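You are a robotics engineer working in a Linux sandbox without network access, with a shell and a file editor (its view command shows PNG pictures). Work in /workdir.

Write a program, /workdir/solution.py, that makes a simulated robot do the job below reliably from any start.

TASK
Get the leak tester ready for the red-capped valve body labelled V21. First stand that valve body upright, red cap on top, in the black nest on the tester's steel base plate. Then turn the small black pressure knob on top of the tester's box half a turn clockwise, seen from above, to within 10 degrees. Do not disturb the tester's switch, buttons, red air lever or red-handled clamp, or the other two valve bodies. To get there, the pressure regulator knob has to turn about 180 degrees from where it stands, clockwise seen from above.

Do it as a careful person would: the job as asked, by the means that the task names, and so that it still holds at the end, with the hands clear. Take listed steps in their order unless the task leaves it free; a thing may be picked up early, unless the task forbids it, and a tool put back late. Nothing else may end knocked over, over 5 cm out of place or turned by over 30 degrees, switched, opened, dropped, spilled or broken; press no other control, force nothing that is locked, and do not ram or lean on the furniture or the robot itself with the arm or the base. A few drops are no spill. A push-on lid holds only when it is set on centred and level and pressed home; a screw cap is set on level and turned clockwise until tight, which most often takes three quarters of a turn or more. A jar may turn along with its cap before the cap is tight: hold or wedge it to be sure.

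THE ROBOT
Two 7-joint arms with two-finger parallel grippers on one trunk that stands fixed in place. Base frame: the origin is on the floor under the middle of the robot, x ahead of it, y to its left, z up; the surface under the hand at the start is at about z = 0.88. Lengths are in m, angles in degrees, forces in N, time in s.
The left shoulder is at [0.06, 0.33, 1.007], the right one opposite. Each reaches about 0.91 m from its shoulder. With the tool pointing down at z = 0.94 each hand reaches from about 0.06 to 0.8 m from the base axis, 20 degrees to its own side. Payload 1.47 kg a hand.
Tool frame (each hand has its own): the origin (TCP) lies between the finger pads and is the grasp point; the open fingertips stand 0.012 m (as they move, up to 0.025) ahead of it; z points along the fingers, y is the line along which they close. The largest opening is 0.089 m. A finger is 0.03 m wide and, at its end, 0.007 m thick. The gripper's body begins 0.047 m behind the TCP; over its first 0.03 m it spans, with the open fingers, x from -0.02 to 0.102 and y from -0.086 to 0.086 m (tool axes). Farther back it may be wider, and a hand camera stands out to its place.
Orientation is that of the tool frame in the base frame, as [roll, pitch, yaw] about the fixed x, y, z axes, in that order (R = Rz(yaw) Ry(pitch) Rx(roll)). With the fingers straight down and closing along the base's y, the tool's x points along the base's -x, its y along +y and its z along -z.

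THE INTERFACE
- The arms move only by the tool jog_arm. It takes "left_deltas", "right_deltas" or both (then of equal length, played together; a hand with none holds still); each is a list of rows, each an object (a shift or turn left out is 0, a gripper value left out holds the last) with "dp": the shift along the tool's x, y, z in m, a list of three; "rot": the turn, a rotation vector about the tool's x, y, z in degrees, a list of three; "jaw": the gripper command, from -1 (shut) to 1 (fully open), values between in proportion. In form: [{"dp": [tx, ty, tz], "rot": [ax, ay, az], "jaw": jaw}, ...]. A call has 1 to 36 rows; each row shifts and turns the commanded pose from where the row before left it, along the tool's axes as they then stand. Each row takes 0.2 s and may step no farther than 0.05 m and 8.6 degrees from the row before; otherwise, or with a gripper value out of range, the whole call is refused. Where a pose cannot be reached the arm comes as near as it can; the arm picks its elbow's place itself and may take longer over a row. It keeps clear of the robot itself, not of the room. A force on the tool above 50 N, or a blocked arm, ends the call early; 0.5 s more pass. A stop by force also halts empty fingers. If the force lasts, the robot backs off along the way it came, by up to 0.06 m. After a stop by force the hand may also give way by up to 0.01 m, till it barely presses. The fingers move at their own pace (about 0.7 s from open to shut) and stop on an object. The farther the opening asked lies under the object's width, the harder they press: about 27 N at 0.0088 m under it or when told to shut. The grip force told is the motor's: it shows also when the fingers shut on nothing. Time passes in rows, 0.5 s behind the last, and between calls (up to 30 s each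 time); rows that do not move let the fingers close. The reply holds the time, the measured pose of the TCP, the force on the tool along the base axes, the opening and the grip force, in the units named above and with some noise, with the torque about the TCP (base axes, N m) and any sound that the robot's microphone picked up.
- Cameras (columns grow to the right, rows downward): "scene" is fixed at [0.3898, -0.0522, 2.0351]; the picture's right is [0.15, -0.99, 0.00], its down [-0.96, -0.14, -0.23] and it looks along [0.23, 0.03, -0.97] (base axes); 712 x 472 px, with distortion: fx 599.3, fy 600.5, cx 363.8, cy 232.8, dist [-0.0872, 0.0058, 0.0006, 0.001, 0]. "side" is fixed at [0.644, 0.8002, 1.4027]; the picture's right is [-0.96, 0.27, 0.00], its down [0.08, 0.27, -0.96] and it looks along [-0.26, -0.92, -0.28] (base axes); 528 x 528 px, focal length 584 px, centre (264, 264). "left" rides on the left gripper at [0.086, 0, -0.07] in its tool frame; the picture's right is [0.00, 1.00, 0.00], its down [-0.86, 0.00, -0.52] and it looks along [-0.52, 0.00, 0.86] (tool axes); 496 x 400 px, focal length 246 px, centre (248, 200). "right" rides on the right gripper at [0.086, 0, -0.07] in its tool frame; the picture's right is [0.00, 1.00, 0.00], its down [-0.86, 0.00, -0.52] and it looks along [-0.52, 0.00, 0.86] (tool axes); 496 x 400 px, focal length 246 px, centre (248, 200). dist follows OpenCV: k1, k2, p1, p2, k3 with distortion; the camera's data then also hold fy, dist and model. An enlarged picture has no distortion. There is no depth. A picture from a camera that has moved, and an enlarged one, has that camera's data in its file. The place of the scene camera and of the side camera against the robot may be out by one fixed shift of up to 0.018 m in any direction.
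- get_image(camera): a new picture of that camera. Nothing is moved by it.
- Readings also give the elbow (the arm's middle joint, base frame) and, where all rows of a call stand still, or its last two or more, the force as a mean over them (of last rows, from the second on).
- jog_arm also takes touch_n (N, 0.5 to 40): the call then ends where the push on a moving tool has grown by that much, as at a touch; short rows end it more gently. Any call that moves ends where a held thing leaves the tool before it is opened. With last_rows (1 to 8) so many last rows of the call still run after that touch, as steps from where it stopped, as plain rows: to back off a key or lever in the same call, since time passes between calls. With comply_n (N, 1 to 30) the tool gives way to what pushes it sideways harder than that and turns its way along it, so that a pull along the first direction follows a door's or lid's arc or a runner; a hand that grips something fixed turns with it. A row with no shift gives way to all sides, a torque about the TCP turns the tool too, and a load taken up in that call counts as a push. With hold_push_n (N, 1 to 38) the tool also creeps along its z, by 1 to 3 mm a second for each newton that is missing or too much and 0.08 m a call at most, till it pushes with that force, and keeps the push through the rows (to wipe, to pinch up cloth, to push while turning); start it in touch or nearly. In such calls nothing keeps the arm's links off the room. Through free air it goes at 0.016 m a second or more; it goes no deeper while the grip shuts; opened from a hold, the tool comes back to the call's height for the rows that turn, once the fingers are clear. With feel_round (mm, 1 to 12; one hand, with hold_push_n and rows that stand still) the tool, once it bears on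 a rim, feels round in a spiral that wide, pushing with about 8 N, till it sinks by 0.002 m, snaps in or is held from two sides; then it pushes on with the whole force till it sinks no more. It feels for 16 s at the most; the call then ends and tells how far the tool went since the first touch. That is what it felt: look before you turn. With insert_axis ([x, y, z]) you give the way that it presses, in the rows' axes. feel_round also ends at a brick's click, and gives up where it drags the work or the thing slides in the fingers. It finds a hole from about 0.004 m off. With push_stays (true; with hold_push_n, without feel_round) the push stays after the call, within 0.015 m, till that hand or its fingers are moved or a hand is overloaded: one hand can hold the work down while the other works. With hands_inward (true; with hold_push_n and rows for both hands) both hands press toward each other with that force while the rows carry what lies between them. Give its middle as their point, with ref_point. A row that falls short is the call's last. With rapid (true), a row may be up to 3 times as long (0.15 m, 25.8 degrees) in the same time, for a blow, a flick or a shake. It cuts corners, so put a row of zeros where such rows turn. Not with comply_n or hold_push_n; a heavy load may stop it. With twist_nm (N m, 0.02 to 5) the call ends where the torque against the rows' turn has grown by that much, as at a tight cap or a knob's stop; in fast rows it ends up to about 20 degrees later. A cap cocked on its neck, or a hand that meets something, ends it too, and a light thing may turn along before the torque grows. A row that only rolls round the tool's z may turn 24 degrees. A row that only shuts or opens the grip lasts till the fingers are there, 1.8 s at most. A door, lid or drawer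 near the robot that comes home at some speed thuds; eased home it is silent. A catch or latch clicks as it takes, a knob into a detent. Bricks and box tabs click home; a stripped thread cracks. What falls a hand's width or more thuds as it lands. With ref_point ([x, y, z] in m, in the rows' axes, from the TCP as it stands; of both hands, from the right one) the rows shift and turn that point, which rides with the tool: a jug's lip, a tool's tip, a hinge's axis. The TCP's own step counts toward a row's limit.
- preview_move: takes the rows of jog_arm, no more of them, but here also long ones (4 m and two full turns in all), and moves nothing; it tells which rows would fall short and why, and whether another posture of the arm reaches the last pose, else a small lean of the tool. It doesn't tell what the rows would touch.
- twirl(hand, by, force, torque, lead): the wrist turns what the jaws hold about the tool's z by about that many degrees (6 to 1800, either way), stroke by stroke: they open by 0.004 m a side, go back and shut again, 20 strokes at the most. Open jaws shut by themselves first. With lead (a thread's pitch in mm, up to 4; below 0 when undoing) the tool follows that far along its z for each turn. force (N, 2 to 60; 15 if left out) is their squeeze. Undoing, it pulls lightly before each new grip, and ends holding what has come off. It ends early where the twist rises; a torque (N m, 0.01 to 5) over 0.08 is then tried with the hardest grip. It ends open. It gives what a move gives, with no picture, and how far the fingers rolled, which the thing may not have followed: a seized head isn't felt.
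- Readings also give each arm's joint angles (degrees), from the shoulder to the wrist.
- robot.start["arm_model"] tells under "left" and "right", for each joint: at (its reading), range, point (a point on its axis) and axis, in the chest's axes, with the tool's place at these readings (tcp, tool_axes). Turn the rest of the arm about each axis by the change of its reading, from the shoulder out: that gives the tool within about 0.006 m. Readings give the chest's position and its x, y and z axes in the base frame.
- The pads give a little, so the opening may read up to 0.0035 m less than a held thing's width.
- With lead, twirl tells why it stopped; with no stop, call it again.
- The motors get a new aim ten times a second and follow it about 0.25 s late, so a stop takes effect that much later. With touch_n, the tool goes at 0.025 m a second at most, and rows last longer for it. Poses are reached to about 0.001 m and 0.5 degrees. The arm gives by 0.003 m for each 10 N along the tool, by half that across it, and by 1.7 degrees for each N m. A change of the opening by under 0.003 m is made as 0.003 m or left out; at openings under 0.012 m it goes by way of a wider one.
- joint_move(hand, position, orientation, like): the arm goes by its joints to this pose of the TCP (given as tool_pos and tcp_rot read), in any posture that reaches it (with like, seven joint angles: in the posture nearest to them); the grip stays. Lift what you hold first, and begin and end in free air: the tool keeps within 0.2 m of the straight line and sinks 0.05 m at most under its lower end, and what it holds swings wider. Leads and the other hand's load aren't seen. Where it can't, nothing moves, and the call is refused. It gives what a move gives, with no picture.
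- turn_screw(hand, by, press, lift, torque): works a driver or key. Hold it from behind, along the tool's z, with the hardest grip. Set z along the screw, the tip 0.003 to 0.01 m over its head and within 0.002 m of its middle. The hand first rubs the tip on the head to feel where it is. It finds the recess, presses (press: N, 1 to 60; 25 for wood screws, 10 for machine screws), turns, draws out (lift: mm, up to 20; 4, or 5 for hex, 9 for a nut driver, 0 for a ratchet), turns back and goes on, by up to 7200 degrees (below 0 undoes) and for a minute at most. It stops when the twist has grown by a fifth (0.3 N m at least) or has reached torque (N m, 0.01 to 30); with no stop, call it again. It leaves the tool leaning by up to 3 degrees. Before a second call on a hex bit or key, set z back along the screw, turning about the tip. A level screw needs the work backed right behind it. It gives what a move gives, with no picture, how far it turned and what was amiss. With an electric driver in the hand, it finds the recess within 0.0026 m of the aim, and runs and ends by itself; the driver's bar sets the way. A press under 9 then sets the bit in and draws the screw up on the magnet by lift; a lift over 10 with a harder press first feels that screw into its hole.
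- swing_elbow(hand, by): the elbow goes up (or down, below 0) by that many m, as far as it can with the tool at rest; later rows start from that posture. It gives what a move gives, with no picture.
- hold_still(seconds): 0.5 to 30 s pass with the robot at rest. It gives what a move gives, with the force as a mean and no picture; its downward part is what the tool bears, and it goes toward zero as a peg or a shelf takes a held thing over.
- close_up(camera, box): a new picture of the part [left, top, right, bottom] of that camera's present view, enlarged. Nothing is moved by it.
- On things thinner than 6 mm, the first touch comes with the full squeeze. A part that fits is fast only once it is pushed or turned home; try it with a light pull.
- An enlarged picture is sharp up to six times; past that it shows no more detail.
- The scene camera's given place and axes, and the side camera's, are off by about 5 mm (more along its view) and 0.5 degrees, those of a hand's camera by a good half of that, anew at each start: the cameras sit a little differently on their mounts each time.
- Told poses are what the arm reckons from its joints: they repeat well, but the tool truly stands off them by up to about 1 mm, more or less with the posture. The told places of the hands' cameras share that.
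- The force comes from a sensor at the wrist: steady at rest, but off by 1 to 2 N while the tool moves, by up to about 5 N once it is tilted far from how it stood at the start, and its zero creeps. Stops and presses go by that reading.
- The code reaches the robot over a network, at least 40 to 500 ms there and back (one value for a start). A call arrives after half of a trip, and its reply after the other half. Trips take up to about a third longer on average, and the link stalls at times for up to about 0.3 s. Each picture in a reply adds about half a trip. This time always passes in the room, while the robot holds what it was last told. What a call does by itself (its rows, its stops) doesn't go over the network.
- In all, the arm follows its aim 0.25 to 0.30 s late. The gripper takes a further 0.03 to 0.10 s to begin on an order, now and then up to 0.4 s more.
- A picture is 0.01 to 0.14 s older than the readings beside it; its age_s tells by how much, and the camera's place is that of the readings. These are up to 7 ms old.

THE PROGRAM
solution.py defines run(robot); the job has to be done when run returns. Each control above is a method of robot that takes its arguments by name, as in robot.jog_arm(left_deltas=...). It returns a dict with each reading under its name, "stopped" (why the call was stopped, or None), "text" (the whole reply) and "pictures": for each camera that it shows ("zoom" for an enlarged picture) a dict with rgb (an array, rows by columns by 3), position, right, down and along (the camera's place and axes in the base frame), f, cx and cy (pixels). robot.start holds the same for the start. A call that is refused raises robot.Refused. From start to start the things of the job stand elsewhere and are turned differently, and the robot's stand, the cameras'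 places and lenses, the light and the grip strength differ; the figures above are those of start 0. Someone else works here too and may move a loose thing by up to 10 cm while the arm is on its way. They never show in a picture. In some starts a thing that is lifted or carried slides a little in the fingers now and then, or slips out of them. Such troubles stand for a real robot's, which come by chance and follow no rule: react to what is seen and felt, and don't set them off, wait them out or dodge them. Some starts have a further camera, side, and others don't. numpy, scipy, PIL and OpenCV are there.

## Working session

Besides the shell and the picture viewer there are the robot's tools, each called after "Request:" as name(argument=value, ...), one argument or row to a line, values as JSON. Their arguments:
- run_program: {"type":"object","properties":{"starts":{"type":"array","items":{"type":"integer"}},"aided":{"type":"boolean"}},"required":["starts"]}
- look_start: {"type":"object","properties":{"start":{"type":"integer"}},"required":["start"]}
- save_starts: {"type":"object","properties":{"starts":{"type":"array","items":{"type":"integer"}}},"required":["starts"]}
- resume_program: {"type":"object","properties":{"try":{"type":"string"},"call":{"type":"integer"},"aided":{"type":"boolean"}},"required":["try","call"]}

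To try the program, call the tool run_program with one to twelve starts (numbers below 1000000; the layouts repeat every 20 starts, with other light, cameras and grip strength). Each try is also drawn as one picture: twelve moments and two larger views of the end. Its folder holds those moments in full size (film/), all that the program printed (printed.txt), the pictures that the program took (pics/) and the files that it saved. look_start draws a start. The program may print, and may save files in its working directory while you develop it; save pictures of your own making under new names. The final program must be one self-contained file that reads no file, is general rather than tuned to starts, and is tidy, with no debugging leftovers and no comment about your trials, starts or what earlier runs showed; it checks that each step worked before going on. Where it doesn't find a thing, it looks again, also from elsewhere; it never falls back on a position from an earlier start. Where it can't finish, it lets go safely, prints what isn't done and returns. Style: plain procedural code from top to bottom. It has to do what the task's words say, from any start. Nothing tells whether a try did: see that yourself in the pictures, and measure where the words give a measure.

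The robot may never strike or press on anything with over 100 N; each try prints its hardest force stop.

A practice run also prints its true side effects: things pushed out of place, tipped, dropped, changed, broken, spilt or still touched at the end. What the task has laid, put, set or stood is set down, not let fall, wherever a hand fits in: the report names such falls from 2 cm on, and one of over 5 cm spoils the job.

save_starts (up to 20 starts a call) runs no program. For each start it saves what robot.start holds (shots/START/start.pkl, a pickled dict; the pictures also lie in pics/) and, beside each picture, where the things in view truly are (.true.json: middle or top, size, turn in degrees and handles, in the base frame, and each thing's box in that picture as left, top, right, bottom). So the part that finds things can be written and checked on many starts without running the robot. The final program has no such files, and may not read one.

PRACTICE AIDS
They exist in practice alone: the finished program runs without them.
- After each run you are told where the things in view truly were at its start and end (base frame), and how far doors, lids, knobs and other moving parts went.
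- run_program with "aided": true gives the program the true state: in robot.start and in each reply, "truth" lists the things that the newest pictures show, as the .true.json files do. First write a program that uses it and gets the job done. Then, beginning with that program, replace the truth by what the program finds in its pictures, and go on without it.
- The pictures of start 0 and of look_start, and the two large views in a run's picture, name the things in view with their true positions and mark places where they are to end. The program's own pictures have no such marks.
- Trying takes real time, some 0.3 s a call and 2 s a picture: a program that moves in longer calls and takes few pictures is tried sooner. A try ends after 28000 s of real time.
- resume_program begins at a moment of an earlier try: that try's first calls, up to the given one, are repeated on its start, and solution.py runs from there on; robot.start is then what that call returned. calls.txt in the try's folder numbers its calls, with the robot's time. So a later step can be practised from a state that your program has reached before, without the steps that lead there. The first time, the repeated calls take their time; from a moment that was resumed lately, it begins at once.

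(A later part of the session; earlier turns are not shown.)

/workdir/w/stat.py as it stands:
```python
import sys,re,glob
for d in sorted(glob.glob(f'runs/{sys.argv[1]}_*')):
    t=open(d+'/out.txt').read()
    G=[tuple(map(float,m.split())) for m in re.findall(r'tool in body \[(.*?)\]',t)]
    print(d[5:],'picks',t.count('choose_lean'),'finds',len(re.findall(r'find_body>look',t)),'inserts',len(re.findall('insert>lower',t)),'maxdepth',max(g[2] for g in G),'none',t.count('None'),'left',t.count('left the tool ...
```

Request:
run_program(
  starts=[23,25,28,30,31,32,35,37],
  aided=true,
)

```text
start 23: the program ran to its end; ended at 137 s after 94 calls; force stops 0; side effects: none; picture: runs/010_start23/film.png
truly, at the start (base frame, m): dispensing valve body middle [0.534, 0.195, 0.916], turned -86.0 degrees; leak tester nest top [0.619, 0.045, 0.904], turned -90.0 degrees; pressure regulator knob middle [0.698, -0.102, 1.094], turned to 0.0 degrees (shut 0.0, open 270.0); dispensing valve body middle [0.629, 0.19, 0.916], turned -97.0 degrees; dispensing valve body middle [0.724, 0.2, 0.916], turned -87.0 degrees
truly, at the end (base frame, m): dispensing valve body middle [0.619, 0.045, 0.94], turned -90.0 degrees; leak tester nest top [0.619, 0.045, 0.904], turned -90.0 degrees; pressure regulator knob middle [0.698, -0.102, 1.094], turned to 179.1 degrees (shut 0.0, open 270.0); dispensing valve body middle [0.629, 0.19, 0.916], turned -97.0 degrees; dispensing valve body middle [0.724, 0.2, 0.916], turned -87.0 degrees; press ram middle [0.63, -0.405, 1.043], slid to 0.0 (shut 0.0, open 0.026); press lever middle [0.688, -0.46, 1.164], turned to -0.0 degrees (shut 0.0, open 105.0); bronze bush middle [0.495, -0.33, 0.912], slid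 to 0.0 (shut 0.0, open 0.01); dust cap middle [0.63, 0.19, 0.948], turned -97.0 degrees; dust cap middle [0.62, 0.045, 0.973], turned -90.0 degrees; clamp pad middle [0.676, 0.045, 1.075], slid to -0.0 (shut 0.0, open 0.003); hex key middle [0.495, 0.03, 0.881], turned -85.0 degrees; stem guide block middle [0.495, -0.33, 0.895], turned -82.0 degrees; bronze bush middle [0.49, -0.415, 0.912], slid to 0.0 (shut 0.0, open 0.01); cross screwdriver middle [0.505, -0.17, 0.895], turned 86.0 degrees; vent button middle [0.645, -0.229, 0.932], slid to -0.0 (shut 0.0, open 0.003)
truly, parts that move: pressure regulator knob turns from 0 (shut) to 270 (open) degrees: 0 at the start, 0 to 179.1 on the way, 179.1 at the end; clamp pad slides from 0 (shut) to 3 (open) mm: -0 at the start, -0 to -0 on the way, -0 at the end; clamp bar turns from -3 (shut) to 90 (open) degrees: 82 at the start, 82 to 82 on the way, 82 at the end; toggle clamp turns from 0 (shut) to 95 (open) degrees: 95 at the start, 95 to 95 on the way, 95 at the end; tester power switch turns from -25 (shut) to 25 (open) degrees: -25 at the start, -25 to -25 on the way, -25 at the end; test button slides from 0 (shut) to 3 (open) mm: -0 at the start, -0 to -0 on the way, -0 at the end; vent button slides from 0 (shut) to 3 (open) mm: -0 at the start, -0 to -0 on the way, -0 at the end; press ram slides from 0 (shut) to 26 (open) mm: 0 at the start, 0 to 0 on the way, 0 at the end
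Done: V21 stands in the nest, and the knob is turned 180 degrees clockwise.

start 25: the program ran to its end; ended at 158 s after 97 calls; force stops 0; side effects: none; picture: runs/010_start25/film.png
truly, at the start (base frame, m): dispensing valve body middle [0.341, 0.095, 0.916], turned -86.0 degrees; leak tester nest top [0.619, -0.055, 0.904], turned -90.0 degrees; pressure regulator knob middle [0.698, -0.202, 1.094], turned to 0.0 degrees (shut 0.0, open 270.0); dispensing valve body middle [0.436, 0.09, 0.916], turned -97.0 degrees; dispensing valve body middle [0.531, 0.1, 0.916], turned -87.0 degrees; dust cap middle [0.342, 0.095, 0.948], turned -86.0 degrees; dust cap middle [0.437, 0.09, 0.948], turned -97.0 degrees; dust cap middle [0.532, 0.1, 0.948], turned -87.0 degrees
truly, at the end (base frame, m): dispensing valve body middle [0.618, -0.055, 0.94], turned -90.0 degrees; leak tester nest top [0.619, -0.055, 0.904], turned -90.0 degrees; pressure regulator knob middle [0.698, -0.202, 1.094], turned to 180.9 degrees (shut 0.0, open 270.0); dispensing valve body middle [0.436, 0.09, 0.916], turned -97.0 degrees; dispensing valve body middle [0.531, 0.1, 0.916], turned -87.0 degrees; dust cap middle [0.437, 0.09, 0.948], turned -97.0 degrees; dust cap middle [0.532, 0.1, 0.948], turned -87.0 degrees; dust cap middle [0.619, -0.055, 0.973], turned -90.0 degrees; clamp pad middle [0.676, -0.055, 1.075], slid to -0.0 (shut 0.0, open 0.003); hex key middle [0.495, -0.07, 0.881], turned -85.0 degrees; press ram middle [0.63, -0.505, 1.043], slid to 0.0 (shut 0.0, open 0.026); cross screwdriver middle [0.505, -0.27, 0.895], turned 86.0 degrees; test button middle [0.645, -0.265, 0.932], slid to -0.0 (shut 0.0, open 0.003); bronze bush middle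 [0.495, -0.43, 0.912], slid to 0.0 (shut 0.0, open 0.01); vent button middle [0.645, -0.329, 0.932], slid to -0.0 (shut 0.0, open 0.003); tester power switch middle [0.638, -0.188, 0.928], turned to -25.0 degrees (shut -25.0, open 25.0)
truly, parts that move: pressure regulator knob turns from 0 (shut) to 270 (open) degrees: 0 at the start, 0 to 180.9 on the way, 180.9 at the end; clamp pad slides from 0 (shut) to 3 (open) mm: -0 at the start, -0 to -0 on the way, -0 at the end; clamp bar turns from -3 (shut) to 90 (open) degrees: 82 at the start, 82 to 82 on the way, 82 at the end; toggle clamp turns from 0 (shut) to 95 (open) degrees: 95 at the start, 95 to 95 on the way, 95 at the end; tester power switch turns from -25 (shut) to 25 (open) degrees: -25 at the start, -25 to -25 on the way, -25 at the end; test button slides from 0 (shut) to 3 (open) mm: -0 at the start, -0 to -0 on the way, -0 at the end; vent button slides from 0 (shut) to 3 (open) mm: -0 at the start, -0 to -0 on the way, -0 at the end; press ram slides from 0 (shut) to 26 (open) mm: 0 at the start, 0 to 0 on the way, 0 at the end
Done: V21 stands in the nest, and the knob is turned 181 degrees clockwise.

start 28: the program ran to its end; ended at 150 s after 94 calls; force stops 0; side effects: none; picture: runs/010_start28/film.png
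truly, at the start (base frame, m): dispensing valve body middle [0.441, 0.145, 0.916], turned -86.0 degrees; leak tester nest top [0.619, -0.005, 0.904], turned -90.0 degrees; pressure regulator knob middle [0.698, -0.152, 1.094], turned to 0.0 degrees (shut 0.0, open 270.0); dispensing valve body middle [0.536, 0.14, 0.916], turned -97.0 degrees; dispensing valve body middle [0.631, 0.15, 0.916], turned -87.0 degrees; dust cap middle [0.442, 0.145, 0.948], turned -86.0 degrees; dust cap middle [0.537, 0.14, 0.948], turned -97.0 degrees
truly, at the end (base frame, m): dispensing valve body middle [0.62, -0.005, 0.94], turned -90.0 degrees; leak tester nest top [0.619, -0.005, 0.904], turned -90.0 degrees; pressure regulator knob middle [0.698, -0.152, 1.094], turned to 180.0 degrees (shut 0.0, open 270.0); dispensing valve body middle [0.536, 0.14, 0.916], turned -97.0 degrees; dispensing valve body middle [0.631, 0.15, 0.916], turned -87.0 degrees; dust cap middle [0.537, 0.14, 0.948], turned -97.0 degrees; press ram middle [0.63, -0.455, 1.043], slid to 0.0 (shut 0.0, open 0.026); press lever middle [0.688, -0.51, 1.164], turned to -0.0 degrees (shut 0.0, open 105.0); dust cap middle [0.621, -0.005, 0.973], turned -90.0 degrees; dust cap middle [0.632, 0.15, 0.948], turned -87.0 degrees; bronze bush middle [0.495, -0.38, 0.912], slid to 0.0 (shut 0.0, open 0.01); clamp pad middle [0.676, -0.005, 1.075], slid to -0.0 (shut 0.0, open 0.003); hex key middle [0.495, -0.02, 0.881], turned -85.0 degrees; cross screwdriver middle [0.505, -0.22, 0.895], turned 86.0 degrees; vent button middle [0.645, -0.279, 0.932], slid to -0.0 (shut 0.0, open 0.003); stem guide block middle [0.495, -0.38, 0.895], turned -82.0 degrees
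truly, parts that move: pressure regulator knob turns from 0 (shut) to 270 (open) degrees: 0 at the start, 0 to 180 on the way, 180 at the end; clamp pad slides from 0 (shut) to 3 (open) mm: -0 at the start, -0 to -0 on the way, -0 at the end; clamp bar turns from -3 (shut) to 90 (open) degrees: 82 at the start, 82 to 82 on the way, 82 at the end; toggle clamp turns from 0 (shut) to 95 (open) degrees: 95 at the start, 95 to 95 on the way, 95 at the end; tester power switch turns from -25 (shut) to 25 (open) degrees: -25 at the start, -25 to -25 on the way, -25 at the end; test button slides from 0 (shut) to 3 (open) mm: -0 at the start, -0 to -0 on the way, -0 at the end; vent button slides from 0 (shut) to 3 (open) mm: -0 at the start, -0 to -0 on the way, -0 at the end; press ram slides from 0 (shut) to 26 (open) mm: 0 at the start, 0 to 0 on the way, 0 at the end
Done: V21 stands in the nest, and the knob is turned 180 degrees clockwise.

start 30: the program ran to its end; ended at 139 s after 94 calls; force stops 0; side effects: none; picture: runs/010_start30/film.png
truly, at the start (base frame, m): dispensing valve body middle [0.461, 0.195, 0.916], turned -86.0 degrees; leak tester nest top [0.669, 0.045, 0.904], turned -90.0 degrees; pressure regulator knob middle [0.748, -0.102, 1.094], turned to 0.0 degrees (shut 0.0, open 270.0); dispensing valve body middle [0.556, 0.19, 0.916], turned -97.0 degrees; dispensing valve body middle [0.651, 0.2, 0.916], turned -87.0 degrees; dust cap middle [0.462, 0.195, 0.948], turned -86.0 degrees
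truly, at the end (base frame, m): dispensing valve body middle [0.67, 0.044, 0.94], turned -90.0 degrees; leak tester nest top [0.669, 0.045, 0.904], turned -90.0 degrees; pressure regulator knob middle [0.748, -0.102, 1.094], turned to 179.0 degrees (shut 0.0, open 270.0); dispensing valve body middle [0.556, 0.19, 0.916], turned -97.0 degrees; dispensing valve body middle [0.651, 0.2, 0.916], turned -87.0 degrees; dust cap middle [0.557, 0.19, 0.948], turned -97.0 degrees; press ram middle [0.68, -0.405, 1.043], slid to 0.0 (shut 0.0, open 0.026); bronze bush middle [0.545, -0.33, 0.912], slid to 0.0 (shut 0.0, open 0.01); press lever middle [0.738, -0.46, 1.164], turned to -0.0 degrees (shut 0.0, open 105.0); stem guide block middle [0.545, -0.33, 0.895], turned -82.0 degrees; dust cap middle [0.652, 0.2, 0.948], turned -87.0 degrees; bronze bush middle [0.54, -0.415, 0.912], slid to 0.0 (shut 0.0, open 0.01); hex key middle [0.545, 0.03, 0.881], turned -85.0 degrees; cross screwdriver middle [0.555, -0.17, 0.895], turned 86.0 degrees; blue rag middle [0.379, -0.193, 0.881], its own corners [[0.241, -0.076, 0.881], [0.257, -0.314, 0.881], [0.5, -0.302, 0.881], [0.485, -0.064, 0.882]], 100% lying open; ink pad middle [0.435, -0.395, 0.886], turned -88.0 degrees
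truly, parts that move: pressure regulator knob turns from 0 (shut) to 270 (open) degrees: 0 at the start, 0 to 179 on the way, 179 at the end; clamp pad slides from 0 (shut) to 3 (open) mm: -0 at the start, -0 to -0 on the way, -0 at the end; clamp bar turns from -3 (shut) to 90 (open) degrees: 82 at the start, 82 to 82 on the way, 82 at the end; toggle clamp turns from 0 (shut) to 95 (open) degrees: 95 at the start, 95 to 95 on the way, 95 at the end; tester power switch turns from -25 (shut) to 25 (open) degrees: -25 at the start, -25 to -25 on the way, -25 at the end; test button slides from 0 (shut) to 3 (open) mm: -0 at the start, -0 to -0 on the way, -0 at the end; vent button slides from 0 (shut) to 3 (open) mm: -0 at the start, -0 to -0 on the way, -0 at the end; press ram slides from 0 (shut) to 26 (open) mm: 0 at the start, 0 to 0 on the way, 0 at the end
Done: V21 stands in the nest, and the knob is turned 179 degrees clockwise.

start 31: the program ran to its end; ended at 154 s after 94 calls; force stops 0; side effects: none; picture: runs/010_start31/film.png
truly, at the start (base frame, m): dispensing valve body middle [0.381, 0.145, 0.916], turned -86.0 degrees; leak tester nest top [0.619, -0.005, 0.904], turned -90.0 degrees; pressure regulator knob middle [0.698, -0.152, 1.094], turned to 0.0 degrees (shut 0.0, open 270.0); dispensing valve body middle [0.476, 0.14, 0.916], turned -97.0 degrees; dispensing valve body middle [0.571, 0.15, 0.916], turned -87.0 degrees; dust cap middle [0.382, 0.145, 0.948], turned -86.0 degrees; dust cap middle [0.477, 0.14, 0.948], turned -97.0 degrees
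truly, at the end (base frame, m): dispensing valve body middle [0.619, -0.006, 0.94], turned -90.0 degrees; leak tester nest top [0.619, -0.005, 0.904], turned -90.0 degrees; pressure regulator knob middle [0.698, -0.152, 1.094], turned to 179.8 degrees (shut 0.0, open 270.0); dispensing valve body middle [0.476, 0.14, 0.916], turned -97.0 degrees; dispensing valve body middle [0.571, 0.15, 0.916], turned -87.0 degrees; dust cap middle [0.477, 0.14, 0.948], turned -97.0 degrees; dust cap middle [0.572, 0.15, 0.948], turned -87.0 degrees; press ram middle [0.63, -0.455, 1.043], slid to 0.0 (shut 0.0, open 0.026); press lever middle [0.688, -0.51, 1.164], turned to -0.0 degrees (shut 0.0, open 105.0); dust cap middle [0.619, -0.006, 0.973], turned -90.0 degrees; clamp pad middle [0.676, -0.005, 1.075], slid to -0.0 (shut 0.0, open 0.003); bronze bush middle [0.495, -0.38, 0.912], slid to 0.0 (shut 0.0, open 0.01); hex key middle [0.495, -0.02, 0.881], turned -85.0 degrees; cross screwdriver middle [0.505, -0.22, 0.895], turned 86.0 degrees; vent button middle [0.645, -0.279, 0.932], slid to -0.0 (shut 0.0, open 0.003); stem guide block middle [0.495, -0.38, 0.895], turned -82.0 degrees
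truly, parts that move: pressure regulator knob turns from 0 (shut) to 270 (open) degrees: 0 at the start, 0 to 179.8 on the way, 179.8 at the end; clamp pad slides from 0 (shut) to 3 (open) mm: -0 at the start, -0 to -0 on the way, -0 at the end; clamp bar turns from -3 (shut) to 90 (open) degrees: 82 at the start, 82 to 82 on the way, 82 at the end; toggle clamp turns from 0 (shut) to 95 (open) degrees: 95 at the start, 95 to 95 on the way, 95 at the end; tester power switch turns from -25 (shut) to 25 (open) degrees: -25 at the start, -25 to -25 on the way, -25 at the end; test button slides from 0 (shut) to 3 (open) mm: -0 at the start, -0 to -0 on the way, -0 at the end; vent button slides from 0 (shut) to 3 (open) mm: -0 at the start, -0 to -0 on the way, -0 at the end; press ram slides from 0 (shut) to 26 (open) mm: 0 at the start, 0 to 0 on the way, 0 at the end
Done: V21 stands in the nest, and the knob is turned 180 degrees clockwise.

start 32: the program ran to its end; ended at 191 s after 125 calls; force stops 0; side effects: none; picture: runs/010_start32/film.png
truly, at the start (base frame, m): dispensing valve body middle [0.504, 0.053, 0.916], turned -86.0 degrees; leak tester nest top [0.619, -0.055, 0.904], turned -90.0 degrees; pressure regulator knob middle [0.698, -0.202, 1.094], turned to 0.0 degrees (shut 0.0, open 270.0); dispensing valve body middle [0.599, 0.048, 0.916], turned -97.0 degrees; dispensing valve body middle [0.694, 0.058, 0.916], turned -87.0 degrees; dust cap middle [0.505, 0.053, 0.948], turned -86.0 degrees
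truly, at the end (base frame, m): dispensing valve body middle [0.619, -0.056, 0.94], turned -90.0 degrees; leak tester nest top [0.619, -0.055, 0.904], turned -90.0 degrees; pressure regulator knob middle [0.698, -0.202, 1.094], turned to 181.3 degrees (shut 0.0, open 270.0); dispensing valve body middle [0.599, 0.048, 0.916], turned -97.0 degrees; dispensing valve body middle [0.694, 0.058, 0.916], turned -87.0 degrees; dust cap middle [0.6, 0.048, 0.948], turned -97.0 degrees; dust cap middle [0.62, -0.056, 0.973], turned -90.0 degrees; clamp pad middle [0.676, -0.055, 1.075], slid to -0.0 (shut 0.0, open 0.003); hex key middle [0.495, -0.07, 0.881], turned -85.0 degrees; press ram middle [0.63, -0.505, 1.043], slid to 0.0 (shut 0.0, open 0.026); cross screwdriver middle [0.505, -0.27, 0.895], turned 86.0 degrees; test button middle [0.645, -0.265, 0.932], slid to -0.0 (shut 0.0, open 0.003); bronze bush middle [0.495, -0.43, 0.912], slid to 0.0 (shut 0.0, open 0.01); vent button middle [0.645, -0.329, 0.932], slid to -0.0 (shut 0.0, open 0.003); tester power switch middle [0.638, -0.188, 0.928], turned to -25.0 degrees (shut -25.0, open 25.0); press lever middle [0.688, -0.56, 1.164], turned to -0.0 degrees (shut 0.0, open 105.0)
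truly, parts that move: pressure regulator knob turns from 0 (shut) to 270 (open) degrees: 0 at the start, 0 to 181.5 on the way, 181.3 at the end; clamp pad slides from 0 (shut) to 3 (open) mm: -0 at the start, -0 to -0 on the way, -0 at the end; clamp bar turns from -3 (shut) to 90 (open) degrees: 82 at the start, 82 to 82 on the way, 82 at the end; toggle clamp turns from 0 (shut) to 95 (open) degrees: 95 at the start, 95 to 95 on the way, 95 at the end; tester power switch turns from -25 (shut) to 25 (open) degrees: -25 at the start, -25 to -25 on the way, -25 at the end; test button slides from 0 (shut) to 3 (open) mm: -0 at the start, -0 to -0 on the way, -0 at the end; vent button slides from 0 (shut) to 3 (open) mm: -0 at the start, -0 to -0 on the way, -0 at the end; press ram slides from 0 (shut) to 26 (open) mm: 0 at the start, 0 to 0 on the way, 0 at the end
Done: V21 stands in the nest, and the knob is turned 181 degrees clockwise.

start 35: the program ran to its end; ended at 167 s after 94 calls; force stops 0; side effects: none; picture: runs/010_start35/film.png
truly, at the start (base frame, m): dispensing valve body middle [0.36, 0.145, 0.916], turned -86.0 degrees; leak tester nest top [0.619, -0.005, 0.904], turned -90.0 degrees; pressure regulator knob middle [0.698, -0.152, 1.094], turned to 0.0 degrees (shut 0.0, open 270.0); dispensing valve body middle [0.455, 0.14, 0.916], turned -97.0 degrees; dispensing valve body middle [0.55, 0.15, 0.916], turned -87.0 degrees; dust cap middle [0.361, 0.145, 0.948], turned -86.0 degrees; dust cap middle [0.456, 0.14, 0.948], turned -97.0 degrees
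truly, at the end (base frame, m): dispensing valve body middle [0.62, -0.005, 0.94], turned -90.0 degrees; leak tester nest top [0.619, -0.005, 0.904], turned -90.0 degrees; pressure regulator knob middle [0.698, -0.152, 1.094], turned to 179.6 degrees (shut 0.0, open 270.0); dispensing valve body middle [0.455, 0.14, 0.916], turned -97.0 degrees; dispensing valve body middle [0.55, 0.15, 0.916], turned -87.0 degrees; dust cap middle [0.456, 0.14, 0.948], turned -97.0 degrees; dust cap middle [0.551, 0.15, 0.948], turned -87.0 degrees; press ram middle [0.63, -0.455, 1.043], slid to 0.0 (shut 0.0, open 0.026); press lever middle [0.688, -0.51, 1.164], turned to -0.0 degrees (shut 0.0, open 105.0); dust cap middle [0.621, -0.005, 0.973], turned -90.0 degrees; clamp pad middle [0.676, -0.005, 1.075], slid to -0.0 (shut 0.0, open 0.003); bronze bush middle [0.495, -0.38, 0.912], slid to 0.0 (shut 0.0, open 0.01); hex key middle [0.495, -0.02, 0.881], turned -85.0 degrees; cross screwdriver middle [0.505, -0.22, 0.895], turned 86.0 degrees; vent button middle [0.645, -0.279, 0.932], slid to -0.0 (shut 0.0, open 0.003); stem guide block middle [0.495, -0.38, 0.895], turned -82.0 degrees
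truly, parts that move: pressure regulator knob turns from 0 (shut) to 270 (open) degrees: 0 at the start, 0 to 179.6 on the way, 179.6 at the end; clamp pad slides from 0 (shut) to 3 (open) mm: -0 at the start, -0 to -0 on the way, -0 at the end; clamp bar turns from -3 (shut) to 90 (open) degrees: 82 at the start, 82 to 82 on the way, 82 at the end; toggle clamp turns from 0 (shut) to 95 (open) degrees: 95 at the start, 95 to 95 on the way, 95 at the end; tester power switch turns from -25 (shut) to 25 (open) degrees: -25 at the start, -25 to -25 on the way, -25 at the end; test button slides from 0 (shut) to 3 (open) mm: -0 at the start, -0 to -0 on the way, -0 at the end; vent button slides from 0 (shut) to 3 (open) mm: -0 at the start, -0 to -0 on the way, -0 at the end; press ram slides from 0 (shut) to 26 (open) mm: 0 at the start, 0 to 0 on the way, 0 at the end
Done: V21 stands in the nest, and the knob is turned 179 degrees clockwise.

start 37: the program ran to its end; ended at 161 s after 115 calls; force stops 0; side effects: none; picture: runs/010_start37/film.png
truly, at the start (base frame, m): dispensing valve body middle [0.521, 0.195, 0.916], turned -86.0 degrees; leak tester nest top [0.669, 0.045, 0.904], turned -90.0 degrees; pressure regulator knob middle [0.748, -0.102, 1.094], turned to 0.0 degrees (shut 0.0, open 270.0); dispensing valve body middle [0.616, 0.19, 0.916], turned -97.0 degrees; dispensing valve body middle [0.711, 0.2, 0.916], turned -87.0 degrees; dust cap middle [0.522, 0.195, 0.948], turned -86.0 degrees
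truly, at the end (base frame, m): dispensing valve body middle [0.67, 0.044, 0.94], turned -90.0 degrees; leak tester nest top [0.669, 0.045, 0.904], turned -90.0 degrees; pressure regulator knob middle [0.748, -0.102, 1.094], turned to 178.1 degrees (shut 0.0, open 270.0); dispensing valve body middle [0.616, 0.19, 0.916], turned -97.0 degrees; dispensing valve body middle [0.711, 0.2, 0.916], turned -87.0 degrees; press ram middle [0.68, -0.405, 1.043], slid to 0.0 (shut 0.0, open 0.026); dust cap middle [0.617, 0.19, 0.948], turned -97.0 degrees; press lever middle [0.738, -0.46, 1.164], turned to -0.0 degrees (shut 0.0, open 105.0); bronze bush middle [0.545, -0.33, 0.912], slid to 0.0 (shut 0.0, open 0.01); stem guide block middle [0.545, -0.33, 0.895], turned -82.0 degrees; bronze bush middle [0.54, -0.415, 0.912], slid to 0.0 (shut 0.0, open 0.01); hex key middle [0.545, 0.03, 0.881], turned -85.0 degrees; cross screwdriver middle [0.555, -0.17, 0.895], turned 86.0 degrees; blue rag middle [0.379, -0.193, 0.881], its own corners [[0.241, -0.076, 0.881], [0.257, -0.314, 0.881], [0.5, -0.302, 0.881], [0.485, -0.065, 0.882]], 100% lying open; ink pad middle [0.435, -0.395, 0.886], turned -88.0 degrees; stem guide block middle [0.54, -0.415, 0.895], turned -96.0 degrees
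truly, parts that move: pressure regulator knob turns from 0 (shut) to 270 (open) degrees: 0 at the start, 0 to 178.1 on the way, 178.1 at the end; clamp pad slides from 0 (shut) to 3 (open) mm: -0 at the start, -0 to -0 on the way, -0 at the end; clamp bar turns from -3 (shut) to 90 (open) degrees: 82 at the start, 82 to 82 on the way, 82 at the end; tester power switch turns from -25 (shut) to 25 (open) degrees: -25 at the start, -25 to -25 on the way, -25 at the end; toggle clamp turns from 0 (shut) to 95 (open) degrees: 95 at the start, 95 to 95 on the way, 95 at the end; test button slides from 0 (shut) to 3 (open) mm: -0 at the start, -0 to -0 on the way, -0 at the end; vent button slides from 0 (shut) to 3 (open) mm: -0 at the start, -0 to -0 on the way, -0 at the end; press ram slides from 0 (shut) to 26 (open) mm: 0 at the start, 0 to 0 on the way, 0 at the end
Starting over with the valve body: the left hand did not reach its place
Done: V21 stands in the nest, and the knob is turned 178 degrees clockwise.
```

```bash
cd /workdir; ls; ls w; wc -l w/p1.py w/p2.py w/dev.py; python3 w/stat.py 010
```

```text
pics
runs
shots
solution.py
start0
w
aided.py
ba.npy
ba.py
brief.sh
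core.py
data.py
dev.py
dl.py
exp1.py
keep_dev.py
kin.py
lib.py
m.png
mont.py
p1.py
p2.py
sc0.png
sc12.png
sc18.png
sc6.png
stat.py
t1.py
t2.py
t3.py
t4.py
  467 w/p1.py
  501 w/p2.py
   62 w/dev.py
 1030 total
010_start23 picks 1 finds 1 inserts 1 maxdepth 44.4 none 0 left 0 cal ['1.00', '1.00'] nest ['1.00'] knob ['179.1'] ['135.6', '135.7', '135.4', '134.9', '134.4']
010_start25 picks 1 finds 1 inserts 1 maxdepth 46.0 none 0 left 0 cal ['1.00', '1.00'] nest ['0.94'] knob ['180.9'] ['135.4', '135.4', '135.3', '135.2', '135.0']
010_start28 picks 1 finds 1 inserts 1 maxdepth 44.4 none 0 left 0 cal ['0.97', '0.97'] nest ['0.98'] knob ['180.0'] ['135.1', '135.6', '136.0', '135.9', '135.4']
010_start30 picks 1 finds 1 inserts 1 maxdepth 44.7 none 0 left 0 cal ['0.97', '1.00'] nest ['1.00'] knob ['179.0'] ['135.1', '135.2', '134.9', '134.9', '134.8']
010_start31 picks 1 finds 1 inserts 1 maxdepth 45.9 none 0 left 0 cal ['1.00', '1.00'] nest ['1.00'] knob ['179.8'] ['135.0', '135.2', '135.4', '135.4', '135.2']
010_start32 picks 2 finds 2 inserts 1 maxdepth 60.8 none 0 left 0 cal ['0.97', '1.00'] nest ['1.00'] knob ['181.3'] ['134.8', '135.0', '135.2', '135.3', '135.1']
010_start35 picks 1 finds 1 inserts 1 maxdepth 45.1 none 0 left 0 cal ['0.94', '0.97'] nest ['0.94'] knob ['179.6'] ['134.7', '134.9', '135.1', '135.2', '135.2']
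010_start37 picks 3 finds 3 inserts 0 maxdepth 61.3 none 0 left 0 cal ['1.00', '1.00'] nest ['0.97'] knob ['178.1'] ['135.4', '135.3', '135.2', '135.2', '135.1']
```

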